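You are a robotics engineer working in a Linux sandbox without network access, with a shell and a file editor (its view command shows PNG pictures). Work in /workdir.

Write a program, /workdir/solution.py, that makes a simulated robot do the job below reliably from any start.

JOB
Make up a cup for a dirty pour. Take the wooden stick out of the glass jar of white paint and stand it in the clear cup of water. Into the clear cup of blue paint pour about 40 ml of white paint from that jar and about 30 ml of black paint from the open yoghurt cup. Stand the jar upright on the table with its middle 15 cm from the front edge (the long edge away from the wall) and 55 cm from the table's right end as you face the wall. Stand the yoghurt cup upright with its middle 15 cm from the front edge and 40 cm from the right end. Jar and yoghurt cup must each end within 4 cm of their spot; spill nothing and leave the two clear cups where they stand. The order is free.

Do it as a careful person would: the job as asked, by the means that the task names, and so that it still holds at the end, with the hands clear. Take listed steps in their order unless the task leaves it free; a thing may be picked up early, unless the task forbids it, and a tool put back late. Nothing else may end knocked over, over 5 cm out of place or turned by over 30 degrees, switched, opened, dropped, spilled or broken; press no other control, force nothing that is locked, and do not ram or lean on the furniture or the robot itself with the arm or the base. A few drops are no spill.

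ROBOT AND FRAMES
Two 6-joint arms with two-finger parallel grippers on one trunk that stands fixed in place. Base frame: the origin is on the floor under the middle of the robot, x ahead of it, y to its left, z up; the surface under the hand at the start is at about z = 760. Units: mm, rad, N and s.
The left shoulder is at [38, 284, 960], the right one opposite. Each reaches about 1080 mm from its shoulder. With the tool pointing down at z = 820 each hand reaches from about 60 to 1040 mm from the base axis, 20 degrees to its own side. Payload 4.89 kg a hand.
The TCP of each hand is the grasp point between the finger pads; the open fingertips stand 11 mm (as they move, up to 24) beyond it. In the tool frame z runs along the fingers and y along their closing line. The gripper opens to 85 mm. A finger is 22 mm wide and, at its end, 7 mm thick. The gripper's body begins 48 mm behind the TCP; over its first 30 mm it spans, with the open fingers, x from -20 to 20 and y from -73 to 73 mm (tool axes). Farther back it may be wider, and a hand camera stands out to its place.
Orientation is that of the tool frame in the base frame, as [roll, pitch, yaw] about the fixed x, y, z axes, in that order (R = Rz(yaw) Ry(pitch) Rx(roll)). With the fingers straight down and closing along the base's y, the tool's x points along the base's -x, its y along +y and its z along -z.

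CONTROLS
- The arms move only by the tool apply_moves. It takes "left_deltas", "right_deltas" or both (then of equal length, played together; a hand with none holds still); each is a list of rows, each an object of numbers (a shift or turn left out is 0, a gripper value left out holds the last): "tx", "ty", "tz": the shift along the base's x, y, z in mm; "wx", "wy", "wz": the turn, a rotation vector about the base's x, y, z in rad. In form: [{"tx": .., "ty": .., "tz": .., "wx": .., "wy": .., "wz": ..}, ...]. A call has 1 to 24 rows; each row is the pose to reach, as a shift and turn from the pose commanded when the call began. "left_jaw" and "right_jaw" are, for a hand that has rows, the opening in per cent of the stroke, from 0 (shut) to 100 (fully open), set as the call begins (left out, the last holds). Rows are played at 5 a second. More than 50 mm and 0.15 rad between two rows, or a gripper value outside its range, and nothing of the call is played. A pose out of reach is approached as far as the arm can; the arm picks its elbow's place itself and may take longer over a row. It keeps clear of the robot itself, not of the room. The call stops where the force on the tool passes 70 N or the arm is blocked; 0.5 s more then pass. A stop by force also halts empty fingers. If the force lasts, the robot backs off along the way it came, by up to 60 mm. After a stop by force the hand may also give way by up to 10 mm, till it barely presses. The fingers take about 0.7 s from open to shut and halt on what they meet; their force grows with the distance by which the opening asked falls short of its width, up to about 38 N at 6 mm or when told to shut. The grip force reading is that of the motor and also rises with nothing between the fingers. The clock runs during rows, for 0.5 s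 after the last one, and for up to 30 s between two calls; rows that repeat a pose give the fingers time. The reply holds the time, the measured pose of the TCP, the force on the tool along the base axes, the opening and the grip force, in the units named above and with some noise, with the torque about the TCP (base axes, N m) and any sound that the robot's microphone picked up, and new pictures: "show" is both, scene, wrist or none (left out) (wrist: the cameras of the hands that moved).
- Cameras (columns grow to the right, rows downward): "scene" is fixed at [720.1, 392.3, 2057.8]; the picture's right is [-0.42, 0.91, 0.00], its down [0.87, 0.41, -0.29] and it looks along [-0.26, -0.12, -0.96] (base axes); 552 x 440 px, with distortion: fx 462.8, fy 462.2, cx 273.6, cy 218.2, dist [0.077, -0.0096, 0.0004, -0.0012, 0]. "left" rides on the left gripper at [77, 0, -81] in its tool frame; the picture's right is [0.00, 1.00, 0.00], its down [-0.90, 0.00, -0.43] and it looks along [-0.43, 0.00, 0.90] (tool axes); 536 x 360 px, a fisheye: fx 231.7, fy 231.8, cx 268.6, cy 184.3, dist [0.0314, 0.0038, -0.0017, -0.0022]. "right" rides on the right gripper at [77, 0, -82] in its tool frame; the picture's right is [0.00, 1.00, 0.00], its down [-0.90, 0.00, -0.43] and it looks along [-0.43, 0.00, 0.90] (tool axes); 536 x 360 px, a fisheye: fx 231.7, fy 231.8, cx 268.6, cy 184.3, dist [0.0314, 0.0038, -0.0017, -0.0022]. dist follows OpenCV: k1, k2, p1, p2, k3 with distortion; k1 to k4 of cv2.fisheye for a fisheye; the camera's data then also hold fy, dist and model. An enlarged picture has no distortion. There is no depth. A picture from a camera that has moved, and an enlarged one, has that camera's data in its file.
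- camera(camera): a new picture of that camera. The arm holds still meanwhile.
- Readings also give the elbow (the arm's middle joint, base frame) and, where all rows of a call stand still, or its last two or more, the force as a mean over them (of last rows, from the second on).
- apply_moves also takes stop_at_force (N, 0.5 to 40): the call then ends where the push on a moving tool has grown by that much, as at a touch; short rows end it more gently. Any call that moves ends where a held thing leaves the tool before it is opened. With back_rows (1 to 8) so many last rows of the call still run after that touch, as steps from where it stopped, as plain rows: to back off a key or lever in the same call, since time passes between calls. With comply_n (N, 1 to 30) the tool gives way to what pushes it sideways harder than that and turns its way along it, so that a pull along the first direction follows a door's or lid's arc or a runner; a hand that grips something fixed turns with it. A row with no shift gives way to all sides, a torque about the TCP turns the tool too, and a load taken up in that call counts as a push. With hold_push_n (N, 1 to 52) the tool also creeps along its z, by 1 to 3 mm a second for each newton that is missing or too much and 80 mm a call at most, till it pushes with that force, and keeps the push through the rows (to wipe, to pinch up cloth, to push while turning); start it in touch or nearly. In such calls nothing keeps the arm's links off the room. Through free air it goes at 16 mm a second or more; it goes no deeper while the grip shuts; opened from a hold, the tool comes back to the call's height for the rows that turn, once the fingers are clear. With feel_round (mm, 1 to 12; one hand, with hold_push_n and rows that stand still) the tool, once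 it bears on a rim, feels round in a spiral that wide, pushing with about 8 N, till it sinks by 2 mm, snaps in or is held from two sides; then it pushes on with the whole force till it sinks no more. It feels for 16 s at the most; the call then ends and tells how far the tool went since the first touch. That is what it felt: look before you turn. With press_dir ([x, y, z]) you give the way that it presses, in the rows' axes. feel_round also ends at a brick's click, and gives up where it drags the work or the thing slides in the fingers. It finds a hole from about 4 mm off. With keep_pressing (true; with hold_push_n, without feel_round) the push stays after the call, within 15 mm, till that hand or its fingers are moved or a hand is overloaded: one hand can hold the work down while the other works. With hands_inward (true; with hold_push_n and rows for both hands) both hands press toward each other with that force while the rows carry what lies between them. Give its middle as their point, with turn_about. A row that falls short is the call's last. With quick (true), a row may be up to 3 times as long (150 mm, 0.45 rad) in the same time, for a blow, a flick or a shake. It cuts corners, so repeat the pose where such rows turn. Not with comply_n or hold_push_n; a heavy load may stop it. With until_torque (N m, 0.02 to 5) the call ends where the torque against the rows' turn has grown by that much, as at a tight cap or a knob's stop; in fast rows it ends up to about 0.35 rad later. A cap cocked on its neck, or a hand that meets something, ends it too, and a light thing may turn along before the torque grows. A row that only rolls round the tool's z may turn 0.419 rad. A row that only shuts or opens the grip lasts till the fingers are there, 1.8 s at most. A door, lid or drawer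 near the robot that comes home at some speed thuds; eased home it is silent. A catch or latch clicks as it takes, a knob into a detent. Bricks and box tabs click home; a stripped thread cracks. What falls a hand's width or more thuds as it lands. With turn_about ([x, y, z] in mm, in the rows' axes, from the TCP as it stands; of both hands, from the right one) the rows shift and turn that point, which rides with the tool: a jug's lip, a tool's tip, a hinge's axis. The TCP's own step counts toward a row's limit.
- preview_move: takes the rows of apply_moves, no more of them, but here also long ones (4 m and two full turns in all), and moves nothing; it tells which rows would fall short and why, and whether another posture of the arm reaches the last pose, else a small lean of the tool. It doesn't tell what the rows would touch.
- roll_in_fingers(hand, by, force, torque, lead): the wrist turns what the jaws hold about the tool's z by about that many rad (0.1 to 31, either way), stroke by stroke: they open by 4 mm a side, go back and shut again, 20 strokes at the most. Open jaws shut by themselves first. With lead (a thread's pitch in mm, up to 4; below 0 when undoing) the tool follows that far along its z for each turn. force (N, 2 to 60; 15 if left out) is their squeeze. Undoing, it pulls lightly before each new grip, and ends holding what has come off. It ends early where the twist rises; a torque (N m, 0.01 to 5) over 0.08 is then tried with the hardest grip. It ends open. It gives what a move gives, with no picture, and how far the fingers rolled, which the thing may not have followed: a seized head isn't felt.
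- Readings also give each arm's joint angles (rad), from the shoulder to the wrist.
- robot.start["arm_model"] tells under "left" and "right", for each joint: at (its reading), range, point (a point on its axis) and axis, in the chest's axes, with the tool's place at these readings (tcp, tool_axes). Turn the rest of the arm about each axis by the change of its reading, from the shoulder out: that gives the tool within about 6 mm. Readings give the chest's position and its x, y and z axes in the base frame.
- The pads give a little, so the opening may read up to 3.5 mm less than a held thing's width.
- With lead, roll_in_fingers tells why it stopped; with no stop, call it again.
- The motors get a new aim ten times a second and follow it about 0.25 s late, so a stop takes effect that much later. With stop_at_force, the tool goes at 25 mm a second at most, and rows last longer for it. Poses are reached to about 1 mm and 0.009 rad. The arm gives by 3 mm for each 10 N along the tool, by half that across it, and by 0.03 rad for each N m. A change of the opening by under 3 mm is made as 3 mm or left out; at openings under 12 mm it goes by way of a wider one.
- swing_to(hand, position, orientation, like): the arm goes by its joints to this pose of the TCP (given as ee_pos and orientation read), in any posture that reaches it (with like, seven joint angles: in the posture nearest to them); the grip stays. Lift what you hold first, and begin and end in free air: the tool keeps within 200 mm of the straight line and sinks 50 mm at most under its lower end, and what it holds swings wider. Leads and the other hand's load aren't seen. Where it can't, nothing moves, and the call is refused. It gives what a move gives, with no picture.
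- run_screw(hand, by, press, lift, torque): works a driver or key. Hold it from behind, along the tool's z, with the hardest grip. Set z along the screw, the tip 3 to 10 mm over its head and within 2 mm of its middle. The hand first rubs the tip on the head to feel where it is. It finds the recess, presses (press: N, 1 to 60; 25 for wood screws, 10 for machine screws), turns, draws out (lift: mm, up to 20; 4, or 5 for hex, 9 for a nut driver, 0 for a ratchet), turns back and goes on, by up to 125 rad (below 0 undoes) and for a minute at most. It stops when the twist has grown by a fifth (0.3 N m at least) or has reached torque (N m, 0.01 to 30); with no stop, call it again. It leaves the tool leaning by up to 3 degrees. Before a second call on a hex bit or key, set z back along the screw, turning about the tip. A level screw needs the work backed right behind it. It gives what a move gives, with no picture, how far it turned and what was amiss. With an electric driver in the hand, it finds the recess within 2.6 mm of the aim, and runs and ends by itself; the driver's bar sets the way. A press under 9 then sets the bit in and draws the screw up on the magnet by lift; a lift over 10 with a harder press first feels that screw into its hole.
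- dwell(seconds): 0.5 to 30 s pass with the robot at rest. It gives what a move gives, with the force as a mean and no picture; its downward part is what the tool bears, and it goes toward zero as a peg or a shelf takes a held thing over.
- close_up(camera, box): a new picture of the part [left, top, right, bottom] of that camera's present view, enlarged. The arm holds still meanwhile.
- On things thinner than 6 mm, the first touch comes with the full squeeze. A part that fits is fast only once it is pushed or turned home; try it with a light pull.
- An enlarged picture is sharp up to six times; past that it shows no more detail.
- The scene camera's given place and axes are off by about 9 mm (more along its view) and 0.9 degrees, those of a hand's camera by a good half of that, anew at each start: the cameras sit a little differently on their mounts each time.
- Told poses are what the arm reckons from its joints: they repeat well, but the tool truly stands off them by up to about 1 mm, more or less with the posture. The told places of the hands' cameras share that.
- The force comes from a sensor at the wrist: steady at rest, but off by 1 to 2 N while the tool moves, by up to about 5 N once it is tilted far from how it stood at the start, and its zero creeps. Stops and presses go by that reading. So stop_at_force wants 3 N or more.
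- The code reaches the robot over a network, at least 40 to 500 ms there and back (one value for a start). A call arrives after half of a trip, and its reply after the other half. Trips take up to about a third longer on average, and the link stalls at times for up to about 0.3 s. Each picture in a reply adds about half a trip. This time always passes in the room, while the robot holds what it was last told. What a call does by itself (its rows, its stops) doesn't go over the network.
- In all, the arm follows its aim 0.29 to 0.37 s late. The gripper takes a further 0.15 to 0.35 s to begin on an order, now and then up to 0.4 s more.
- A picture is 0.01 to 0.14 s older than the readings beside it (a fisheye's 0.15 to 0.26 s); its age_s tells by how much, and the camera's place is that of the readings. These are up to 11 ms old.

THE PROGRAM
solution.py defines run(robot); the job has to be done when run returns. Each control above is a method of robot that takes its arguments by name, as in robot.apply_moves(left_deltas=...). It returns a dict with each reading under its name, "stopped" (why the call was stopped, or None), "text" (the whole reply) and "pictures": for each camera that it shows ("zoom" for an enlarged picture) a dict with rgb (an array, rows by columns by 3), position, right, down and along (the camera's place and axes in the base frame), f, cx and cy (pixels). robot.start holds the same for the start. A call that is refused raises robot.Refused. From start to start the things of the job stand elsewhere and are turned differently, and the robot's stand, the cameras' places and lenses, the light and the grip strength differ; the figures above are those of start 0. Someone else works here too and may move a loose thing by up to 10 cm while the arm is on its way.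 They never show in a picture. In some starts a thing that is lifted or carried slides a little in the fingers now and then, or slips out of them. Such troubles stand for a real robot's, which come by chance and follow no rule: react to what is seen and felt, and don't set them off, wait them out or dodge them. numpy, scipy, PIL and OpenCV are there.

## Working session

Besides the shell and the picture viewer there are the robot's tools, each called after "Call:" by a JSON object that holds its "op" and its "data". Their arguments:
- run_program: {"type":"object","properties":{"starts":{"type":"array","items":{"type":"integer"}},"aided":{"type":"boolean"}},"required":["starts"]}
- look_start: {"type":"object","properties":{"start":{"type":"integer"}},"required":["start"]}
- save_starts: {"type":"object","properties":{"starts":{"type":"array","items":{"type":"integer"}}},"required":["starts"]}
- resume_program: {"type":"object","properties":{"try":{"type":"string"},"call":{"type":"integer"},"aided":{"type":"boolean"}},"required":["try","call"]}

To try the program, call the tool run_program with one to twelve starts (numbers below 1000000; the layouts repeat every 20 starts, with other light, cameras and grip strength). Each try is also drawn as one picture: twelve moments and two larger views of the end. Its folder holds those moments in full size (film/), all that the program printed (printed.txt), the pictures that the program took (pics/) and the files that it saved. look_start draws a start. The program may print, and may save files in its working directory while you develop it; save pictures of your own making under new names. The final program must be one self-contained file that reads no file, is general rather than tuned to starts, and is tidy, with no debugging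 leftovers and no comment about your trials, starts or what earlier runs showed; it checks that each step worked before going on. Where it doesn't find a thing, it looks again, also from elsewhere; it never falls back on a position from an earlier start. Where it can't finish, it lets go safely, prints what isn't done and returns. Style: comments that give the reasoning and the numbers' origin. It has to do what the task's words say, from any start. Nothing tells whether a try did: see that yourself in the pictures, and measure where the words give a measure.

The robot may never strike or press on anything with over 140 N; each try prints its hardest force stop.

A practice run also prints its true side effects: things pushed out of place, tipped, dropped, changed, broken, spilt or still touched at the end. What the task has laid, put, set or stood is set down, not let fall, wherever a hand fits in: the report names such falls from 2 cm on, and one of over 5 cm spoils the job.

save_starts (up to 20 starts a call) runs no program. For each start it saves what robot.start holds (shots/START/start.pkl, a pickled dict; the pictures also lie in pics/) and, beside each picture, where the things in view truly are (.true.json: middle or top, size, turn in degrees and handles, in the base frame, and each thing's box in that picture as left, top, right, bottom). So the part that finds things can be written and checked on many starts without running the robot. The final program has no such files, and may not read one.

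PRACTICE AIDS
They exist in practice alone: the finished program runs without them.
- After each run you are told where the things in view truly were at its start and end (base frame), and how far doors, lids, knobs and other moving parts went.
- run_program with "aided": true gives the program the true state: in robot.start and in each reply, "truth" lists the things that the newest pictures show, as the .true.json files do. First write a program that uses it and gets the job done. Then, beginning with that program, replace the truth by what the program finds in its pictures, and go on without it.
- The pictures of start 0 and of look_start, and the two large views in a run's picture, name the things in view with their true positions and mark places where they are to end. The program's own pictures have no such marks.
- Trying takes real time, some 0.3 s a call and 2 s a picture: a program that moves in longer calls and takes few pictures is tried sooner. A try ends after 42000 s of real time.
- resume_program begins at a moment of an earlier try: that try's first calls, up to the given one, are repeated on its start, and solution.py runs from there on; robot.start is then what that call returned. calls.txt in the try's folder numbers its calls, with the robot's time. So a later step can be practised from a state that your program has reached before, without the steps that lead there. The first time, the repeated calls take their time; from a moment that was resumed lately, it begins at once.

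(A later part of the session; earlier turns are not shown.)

View /workdir/view/m.png

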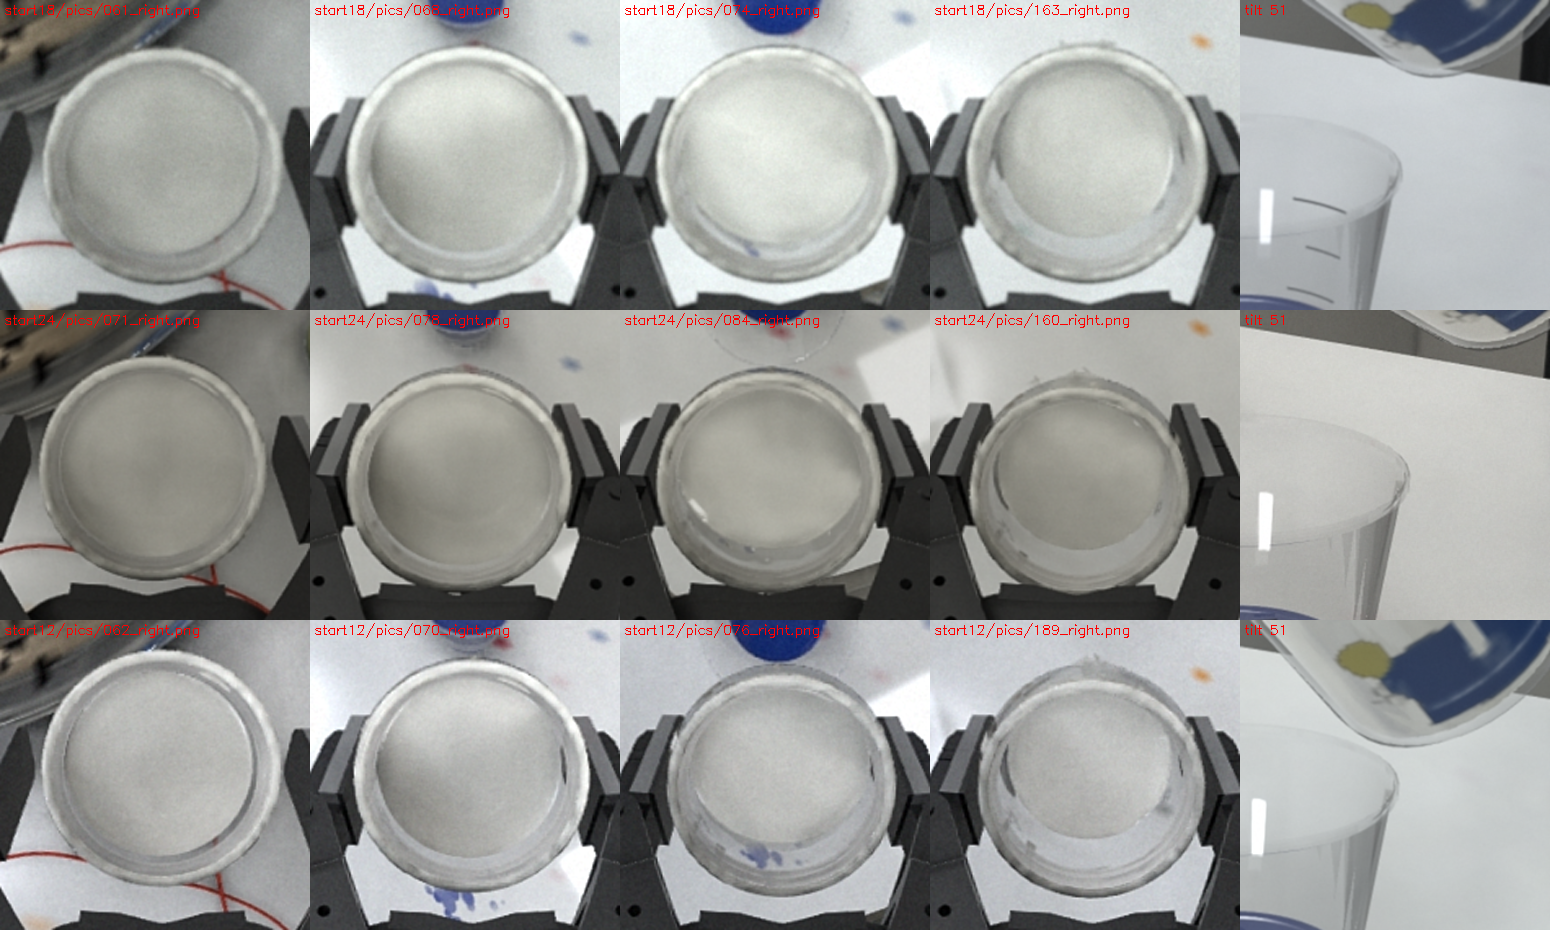

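```bash
cd /workdir; cat dev/a_head.py
```

```text
"""Make up a cup for a dirty pour.

The right hand does the work: it stands the stick in the water, then takes the jar and the yoghurt
cup in turn, pours from each and stands it on its spot. The left hand only lends its camera: it
watches the level in the blue cup from the side, and the rise of that level gives the millilitres.

Lengths are in mm and angles in degrees. A heading counts from the base's x toward its y, a pitch
from level downward. The sizes of the things were measured in enlarged pictures.
"""
from contextlib import suppress

import cv2
import numpy as np
from scipy import ndimage
from scipy.optimize import least_squares
from scipy.spatial.transform import Rotation

def dbg(*a): f = open('dbg.txt', 'a'); print(*a, file=f); f.close()  #DBG
UP = np.array([0.0, 0.0, 1.0])
TABLE = 760.0
SHOULDER, REACH = np.array([38.0, -284.0, 960.0]), 1120.0  # of the right arm, with 40 to spare
STROKE = 85.0
CAMERA_AT = np.array([77.0, 0.0, -81.5])  # a hand's camera in the tool frame
CAMERA_LEAN = 25.6                        # it looks this much past the fingers' direction
STICK_LENGTH = 140.0
CUP_HEIGHT, CUP_RIM = 81.0, 37.5          # both clear cups; outer radius at the rim
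CUP_FOOT, CUP_FLARE = 24.3, 0.133         # their inner radius at the table, and its gain per mm
OVERHEAD = 130.0                          # clears all that stands about; the stick is tallest, 124


class Trouble(Exception):
    """A step could not be done."""


class Slipped(Trouble):
    """What the hand held has left it."""


# ------------------------------------------------------------------------------------ geometry

def direction(heading, rise=0.0):
    """Unit vectors from headings and elevations (scalars or arrays)."""
    h, e = np.radians(heading), np.radians(rise)
    parts = np.broadcast_arrays(np.cos(h) * np.cos(e), np.sin(h) * np.cos(e), np.sin(e))
    return np.stack(parts, -1)


def above(place, height):
    """The point that lies this high over a place on the table."""
    return np.array([place[0], place[1], TABLE + height])


def frame(x, z):
    return np.column_stack([x, np.cross(z, x), z])


def tool(heading, pitch):
    """Fingers along heading and pitch, closing level; the camera is on top for a pitch under 90."""
    return frame(direction(heading, 90 - pitch), direction(heading, -pitch))


def camera_pose(target, distance, heading, pitch):
    """The tool pose that has the camera look at target from this distance."""
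    axes = tool(heading, pitch)
    along = direction(heading, -pitch - CAMERA_LEAN)
    return target - distance * along - axes @ CAMERA_AT, axes


def apart(a, b):
    return float(np.linalg.norm(np.subtract(a[:2], b[:2])))


def lattice(*ranges):
    """All combinations of the ranges' values, one to a row."""
    return np.stack(np.meshgrid(*ranges, indexing="ij"), -1).reshape(-1, len(ranges)).astype(float)


def climb(score, guesses, spread):
    """Maximise score by scattering, ever more narrowly, round the best guesses."""
    rng = np.random.default_rng(0)
    for shrink in (1, 1, 0.7, 0.5, 0.35, 0.25, 0.15):
        best = guesses[np.argsort(-score(guesses))[:50]]
        scatter = rng.normal(size=(1500, len(spread))) * shrink * np.array(spread)
        guesses = np.vstack([best, np.repeat(best, 30, axis=0) + scatter])
    scores = score(guesses)
    return guesses[np.argsort(-scores)[:25]].mean(0), scores.max()


# ------------------------------------------------------------------------------------ pictures

class View:
    """A picture and its camera, corrected by the mount's error (3 shifts, 3 turns; camera axes)."""

    def __init__(self, picture, mount_error):
        self.picture = picture
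        told = np.column_stack([picture["right"], picture["down"], picture["along"]])
        self.position = picture["position"] + told @ mount_error[:3]
        self.axes = told @ Rotation.from_rotvec(mount_error[3:]).as_matrix()

    def colours(self):
        """The picture scaled so that the white table, most of its brighter part, is (1, 1, 1)."""
        rgb = self.picture["rgb"].astype(np.float32)
        brightness = rgb.sum(2)
        low, high = np.percentile(brightness, (60, 90))
        return rgb / np.median(rgb[(brightness >= low) & (brightness <= high)], axis=0)

    def bearings(self, points):
        """The angle (rad) of points from the optical axis, and their direction in the picture."""
        local = (points - self.position) @ self.axes
        off = np.linalg.norm(local[..., :2], axis=-1, keepdims=True) + 1e-9
        return np.arctan2(off, local[..., 2:]), local[..., :2] / off

    def pixels(self, points):
        p = self.picture
        angle, way = self.bearings(points)
        if p.get("model") == "fisheye":
            radius = angle * np.polyval([*p["dist"][::-1], 1], angle ** 2)
        else:
            radius = np.tan(angle)
        return way * radius * [p["f"], p.get("fy", p["f"])] + [p["cx"], p["cy"]]

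    def sample(self, image, points):
        """The values of a one-channel image where these points of the room appear."""
        uv = self.pixels(points)
        return ndimage.map_coordinates(image, [uv[..., 1], uv[..., 0]], order=1)

    def sees(self, points):
        """Which points lie in the picture, within the lens's circle and clear of the open hand."""
        angle, way = self.bearings(points)
        right, down = np.moveaxis(angle * way, -1, 0)
        uv = self.pixels(points)
        inside = ((uv > 1) & (uv < np.array(self.picture["rgb"].shape[1::-1]) - 2)).all(-1)
        hand = (down > 0.55) | ((down > 0.12) & (np.abs(right) > 0.29))
        return inside & (angle[..., 0] < 1.08) & ~hand


def mount_error(picture, position, axes, opening):
    """How the camera sits off its told place, from the outline of the open fingers.

    The black fingers are rigid with the camera, so their edges against the table are a target of
    known shape. This takes the error on the table from some 7 mm down to 1 or 2.
    """
    tip, half_width, thickness, gap = 10.6, 10.6, 7.0, opening / 2
    edges = ([((half_width - 1.2, gap + y, tip), (0, 1, 0)) for y in np.linspace(2, 5, 4)]
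             + [((x, gap, tip), (1, 0, 0)) for x in np.linspace(-6, 7, 8)]
             + [((-half_width, gap, tip - z), (0, 0, 1)) for z in np.linspace(6, 32, 12)]
             + [((half_width, gap + thickness, tip - z), (0, 0, 1)) for z in (4, 5.5, 7)])
    edges = np.array([(point, along, (0, gap + 3, -5)) for point, along in edges])
    edges = np.vstack([edges, edges * [1, -1, 1]]) @ axes.T
    points, along, cores = position + edges[:, 0], edges[:, 1], position + edges[:, 2]
    grey = picture["rgb"].astype(np.float32).mean(2)

    def brightness(uv):
        return ndimage.map_coordinates(grey, [uv[..., 1], uv[..., 0]], order=1)

    def outline(error):
        view = View(picture, error)
        uv = view.pixels(points)
        normal = (view.pixels(points + along) - uv)[:, ::-1] * [1, -1]
        normal /= np.linalg.norm(normal, axis=1, keepdims=True)
        outward = np.sign(((uv - view.pixels(cores)) * normal).sum(1, keepdims=True))
        return uv, normal * outward

    # First slide the whole outline over the picture, at several distances of the camera.
    shifts = lattice(range(-20, 21), range(-20, 21))[:, None]
    matches = []
    for depth in range(-9, 10, 2):
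        uv, normal = outline(np.array([0, 0, depth, 0, 0, 0]))
        outer, inner = brightness(uv + shifts + 1.5 * normal), brightness(uv + shifts - 1.5 * normal)
        contrast = np.clip((outer - inner) / (outer + inner + 20), -0.3, 0.3).mean(1)
        matches.append((contrast.max(), uv + shifts[contrast.argmax()], normal))
    _, uv, normal = max(matches, key=lambda match: match[0])

    # Then find each edge to a fraction of a pixel and fit, held by the mount's stated scatter.
    error, scatter = np.zeros(6), np.array([3, 3, 3, 0.005, 0.005, 0.005])
    across = np.arange(-3, 3.01, 0.25)
    for _ in range(3):
        profile = brightness(uv[:, None] + across[:, None] * normal[:, None])
        rise = profile[:, 4:] - profile[:, :-4]
        rise = np.clip(rise - 0.4 * rise.max(1, keepdims=True), 0, None)
        seen = uv + normal * ((rise @ across[2:-2]) / (rise.sum(1) + 1e-6))[:, None]
        clear = profile[:, -4] - profile[:, 3] > 40

        def misfit(trial):
            gaps = ((View(picture, trial).pixels(points) - seen) * normal).sum(1)
            return np.r_[gaps[clear], trial / scatter]

        error = least_squares(misfit, error, loss="soft_l1", f_scale=0.5, x_scale=scatter).x
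        uv, normal = outline(error)
    return error, clear.mean()


def table_corner(view):
    """The table's front right corner and the heading toward the wall, or None.

    Both edges are straight steps from the floor to the white top, strongest in the blue channel.
    """
    shade = np.log(view.colours()[..., 2] + 0.05)
    foot = above(view.position, 0)

    def edge(headings, offsets, stretch):
        heading, offset, run = np.meshgrid(headings, offsets, stretch, indexing="ij")
        inward = direction(heading)
        line = foot + offset[..., None] * inward + run[..., None] * direction(heading + 90)
        seen = view.sees(line - 5 * inward) & view.sees(line + 5 * inward)
        top, floor = view.sample(shade, line + 5 * inward), view.sample(shade, line - 5 * inward)
        step = np.clip((top - floor) / 0.5, -1, 1) * (top > -0.5) * seen
        score = step.sum(2) / np.maximum(seen.sum(2), len(stretch) / 2)
        score = ndimage.uniform_filter1d(score, 5, axis=1)
        i, j = np.unravel_index(score.argmax(), score.shape)
        return headings[i], offsets[j], score[i, j]

    turn, front, sure = edge(np.arange(-20, 20.1, 0.5), np.arange(-300, 200, 2.0),
                             np.arange(-100, 400, 10.0))
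    _, end, sure_too = edge([turn + 90], np.arange(-500, 100, 2.0), -front - np.arange(10, 250, 10.0))
    dbg('corner', sure, sure_too)  #DBG
    if min(sure, sure_too) < 0.4:
        return None
    return foot + front * direction(turn) + end * direction(turn + 90), turn


class Plan:
    """A picture laid out on a level plane, where a round thing of that height is a true circle."""

    def __init__(self, view, middle, reach, step):
        self.step, self.border = step, int(40 / step)  # the border holds the widest ring
        self.size = 2 * int(reach / step) + 1
        span = step * (np.arange(self.size + 2 * self.border) - self.size // 2 - self.border)
        points = middle + lattice(span, span, [0]).reshape(len(span), len(span), 3)
        uv = view.pixels(points).astype(np.float32)
        rgb = cv2.remap(view.colours(), uv[..., 0], uv[..., 1], cv2.INTER_LINEAR)
        rgb[~view.sees(points)] = np.nan
        self.red, self.green, self.blue = np.moveaxis(rgb, -1, 0)
        self.shade = np.log(rgb.mean(2) + 0.05)
        self.places = points[self.border:-self.border, self.border:-self.border]

    def ring(self, image, radius, count=32):
        """For every place, the image's values at count points of a circle round it."""
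        shifts = self.border + direction(np.arange(count) * 360 / count) * radius / self.step
        flags = cv2.INTER_LINEAR | cv2.WARP_INVERSE_MAP
        return np.array([cv2.warpAffine(image, np.float32([[1, 0, y], [0, 1, x]]),
                                        (self.size, self.size), flags=flags) for x, y, _ in shifts])


def agreement(evidence):
    """The mean round a ring, each point counting 1 at most and a hidden one nothing."""
    return np.nan_to_num(np.clip(evidence, -1, 1)).mean(0)


def jar_score(plan):
    """The rim, 24 to 27 in radius, with white within. It is some 10 % brighter than its two sides
    together, though the bare table on one side may be just as bright."""
    rim, inner, outer = (plan.ring(plan.shade, radius) for radius in (25.5, 22.8, 28.2))
    ridge = np.minimum(rim - (inner + outer) / 2, rim - np.maximum(inner, outer) + 0.06)
    white = np.log(np.minimum(plan.red, plan.blue) + 0.05)
    filled = np.clip(1 + agreement(plan.ring(white, 12, 8) / 0.3 + 1), 0, 1)
    return agreement(ridge / 0.08) * filled


def yoghurt_score(plan):
    """A black opening, 26.5 in radius, in a flange that is six times as bright."""
    step = plan.ring(plan.shade, 29) - plan.ring(plan.shade, 24.5)
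    return agreement(step / 1.8) * np.clip(agreement(-plan.ring(plan.shade, 15, 8)), 0, 1)


def blue_score(plan):
    """A disc of strong blue, 28 to 31 in radius by its level; its middle may be white by then."""
    blueness = (plan.blue - plan.red) / (plan.blue + plan.red + 0.1)
    step = (plan.ring(blueness, 26) - plan.ring(blueness, 33.5)) / 0.5
    return agreement(np.minimum(step, np.clip(plan.ring(plan.shade, 38) + 0.9, 0, None) / 0.4))


def water_score(plan):
    """A disc, 30 in radius, that is a fifth darker than the table and faintly blue-green."""
    tint = ((plan.green + plan.blue) / 2 - plan.red) / (plan.green + plan.red + 0.1)
    tint = np.clip(tint, 0, None) * (tint < 0.1) * (plan.green > 0.35)
    tinted = (plan.ring(tint, 28) - plan.ring(tint, 32.5)) / 0.04
    darker = (plan.ring(plan.shade, 32.5) - plan.ring(plan.shade, 28)) / 0.2
    filled = np.clip(agreement(plan.ring(tint, 15, 8) / 0.02), 0, 1)
    return agreement(np.minimum(tinted, darker)) * filled


class Thing:
    """A round thing on the table. It is known by a circle at some height, which score rates."""

    def __init__(self, name, score, circle_height, least_score, radius, height):
        self.name, self.score, self.circle_height = name, score, circle_height
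        self.least_score, self.radius, self.height = least_score, radius, height
        self.place = None

    def locate(self, views, near, reach):
        """The likeliest place within reach of near and its mean score over the views."""
        for half, step in ((reach, 1.5), (4, 0.4)):
            plans = [Plan(view, above(near, self.circle_height), half, step) for view in views]
            score = np.mean([self.score(plan) for plan in plans], axis=0)
            score *= np.linalg.norm(plans[0].places - SHOULDER, axis=-1) < REACH
            near = plans[0].places[np.unravel_index(score.argmax(), score.shape)]
        weight = np.clip(score - 0.9 * score.max(), 1e-9, None)
        return np.tensordot(weight, plans[0].places, 2)[:2] / weight.sum(), score.max()


def fit_outline(view, outline, band, guesses, spread):
    """The guess whose outline (points, outward directions) lies best on edges, and its score."""
    shade = np.log(cv2.GaussianBlur(view.colours(), (0, 0), 1.0).mean(2) + 0.1)

    def score(guess):
        points, out = outline(guess)
        change = view.sample(shade, points + band * out) - view.sample(shade, points - band * out)
        return np.sqrt(np.minimum(np.abs(change), 0.6)).mean(1)  # weak edges count too

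    return climb(score, guesses, spread)


def flange_heading(view, middle):
    """The heading, 0 to 90, that a flat of the yoghurt cup's flange faces.

    The flange is a rounded square, 64 across the flats and 79 across the corners. Only the corners
    are fitted, since the flats run close by the far stronger edge of the opening.
    """
    angle = lattice(range(0, 360, 90), range(18, 73, 6)).sum(1)
    radius = 32 / np.linalg.norm(direction(angle), ord=5, axis=1, keepdims=True)

    def outline(guess):
        out = direction(guess[:, :1] + angle)
        return middle + guess[:, None, 1:] @ np.eye(2, 3) + radius * out, out

    guesses = lattice(range(0, 90, 2), range(-2, 3), range(-2, 3))
    return fit_outline(view, outline, 1.2, guesses, (1, 0.3, 0.3))[0][0] % 90


def fit_mouth(view, middle, axes, radius):
    """How far a mouth between the fingers is off middle, along the vessel's axes, and the score."""
    out = direction(np.arange(0, 360, 10)) @ axes.T

    def outline(shift):
        return (middle + shift @ axes.T)[:, None] + radius * out, out

    guesses = lattice(range(-12, 13), range(-12, 13), range(-20, 7, 2))
    return fit_outline(view, outline, 0.7, guesses, (0.6, 0.6, 1.5))


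def fit_stick(views, rim_middle, rim_radius):
    """The top end and the upward direction of a stick that leans in a vessel, or None.

    Its bare end is a brown bar, 8 wide, that stands some 47 out. Two views give its depth; a true
    match scores about 1, the tray's brown blotches or a red string 0.6 at most.
    """
    def woodiness(view):
        red, green, blue = np.moveaxis(cv2.GaussianBlur(view.colours(), (0, 0), 1.0) + 0.03, -1, 0)
        warm, not_red = np.log(red / blue) / 0.2, (0.75 - np.log(red / green)) / 0.2
        return np.clip([warm, not_red, (0.95 - blue) / 0.25], 0, 1).prod(0)

    maps = [woodiness(view) for view in views]

    def ends(guess):
        """A guess is where the stick passes the rim (x, y), its heading, rise and free length."""
        along = direction(guess[..., 2], guess[..., 3])
        return rim_middle + guess[..., :2] @ np.eye(2, 3) + guess[..., 4:] * along, along

    def score(guess):
        top, along = ends(guess)
        spine = top[:, None] - np.arange(2, 40, 5)[:, None] * along[:, None]
        total = 0
        for view, wood in zip(views, maps):
            side = np.cross(along, top - view.position)[:, None]
            side /= np.linalg.norm(side, axis=-1, keepdims=True)
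            bands = [view.sample(wood, spine + k * side) for k in (-6, -2.5, 0, 2.5, 6)]
            bar = np.minimum(bands[1], bands[3]) + bands[2] - bands[0] - bands[4]
            end = view.sample(wood, top - 1.5 * along) - view.sample(wood, top + 1.5 * along)
            total = total + bar.mean(1) / 2 + 0.3 * end
        return total / len(views)

    rest, skew, rise, length = lattice(range(0, 360, 5), range(-20, 21, 10), range(48, 80, 5),
                                       range(36, 62, 5)).T
    guesses = np.column_stack([(rim_radius - 2) * direction(rest)[:, :2], rest + skew, rise, length])
    best, sure = climb(score, guesses, (1.5, 1.5, 4, 3, 3))
    dbg('stick', best.round(1), round(sure, 2))  #DBG
    return ends(best) if sure > 0.65 else None


def cup_volume(level):
    """Millilitres in a clear cup, a cut cone, that is filled to this height over the table."""
    return np.pi * ((CUP_FOOT + CUP_FLARE * level) ** 3 - CUP_FOOT ** 3) / (3000 * CUP_FLARE)


class Gauge:
    """Follows the level in the blue cup through enlarged views from one place at its side.

    There are two signs of it: the line where the paint meets the cup's far wall, and the patches
    of white that float on it after the first pour. The line can stand still for many seconds while
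    black paint runs in; the patches rise at once.
    """

    def __init__(self, view, place):
        sight = place - view.position[:2]
        self.heading = np.degrees(np.arctan2(sight[1], sight[0]))
        # The line comes out level only if the cup's middle is right to 1 across the line of sight.
        middles = above(place, 0) + np.arange(-10, 10.1, 0.5)[:, None] * direction(self.heading + 90)
        lines = [self.wall_line(view, middle, np.arange(12, 72, 0.1)) for middle in middles]
        best = int(np.argmax([sure for _, sure in lines]))
        self.middle, (self.level, sure) = middles[best], lines[best]
        dbg('gauge', self.middle[:2] - place, round(self.level, 1), round(sure, 2))  #DBG
        if sure < 0.4:
            raise Trouble("the level in the blue cup could not be read")
        grid = lattice(np.arange(-24, 24, 0.4), np.arange(-24, 24, 0.4), [0])
        self.surface = self.middle + grid[np.linalg.norm(grid, axis=1) < 24]
        self.pattern = view.sample(self.detail(view), self.surface + self.level * UP)
        self.has_patches = self.pattern.std() > 0.03
        dbg('patches', round(self.pattern.std(), 3))  #DBG

    @staticmethod
    def redness(view):
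        """Both blue and black paint are dark in the red channel; the table and white are not."""
        return np.log(view.colours()[..., 0] + 0.05)

    def detail(self, view):
        """Sharp edges only, which leaves out the soft stain where the white went under."""
        red = self.redness(view)
        return cv2.GaussianBlur(red, (0, 0), 1) - cv2.GaussianBlur(red, (0, 0), 3)

    def wall_line(self, view, middle, levels):
        """The likeliest of the levels, and the share of the far wall that shows a step there."""
        way = direction(self.heading + np.linspace(-55, 55, 37))
        wall = middle + way[:, None] * (CUP_FOOT + CUP_FLARE * levels)[:, None] + levels[:, None] * UP
        kernel = np.r_[-np.ones(10), 0, np.ones(10)] / 10
        step = ndimage.correlate1d(view.sample(self.redness(view), wall), kernel, axis=1)
        share = np.clip(step / 0.7, 0, 1).mean(0)
        near = np.abs(levels - levels[share.argmax()]) <= 2  # ripples are up to 2 high
        return float(np.median(levels[near][step[:, near].argmax(1)])), share.max()

    def patch_level(self, view, levels):
        """The likeliest of the levels for the patches, and how well they match there."""
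        detail = self.detail(view)
        match = [np.corrcoef(self.pattern, view.sample(detail, self.surface + level * UP))[0, 1]
                 for level in levels]
        return float(levels[np.argmax(match)]), max(match)

    def update(self, view):
        """Read the level from a new view. False if it shows neither sign."""
        line, line_sure = self.wall_line(view, self.middle, self.level + np.arange(-4, 14, 0.1))
        signs = [line] if line_sure > 0.25 else []
        if self.has_patches:
            level, match = self.patch_level(view, self.level + np.arange(-1.5, 5, 0.1))
            signs += [level] if match > 0.25 else []
            self.last = (line, line_sure, level, match)  #DBG
        else: self.last = (line, line_sure, 0, 0)  #DBG
        if signs:
            self.level = max(np.mean(signs), max(signs) - 0.5)
        return bool(signs)
```

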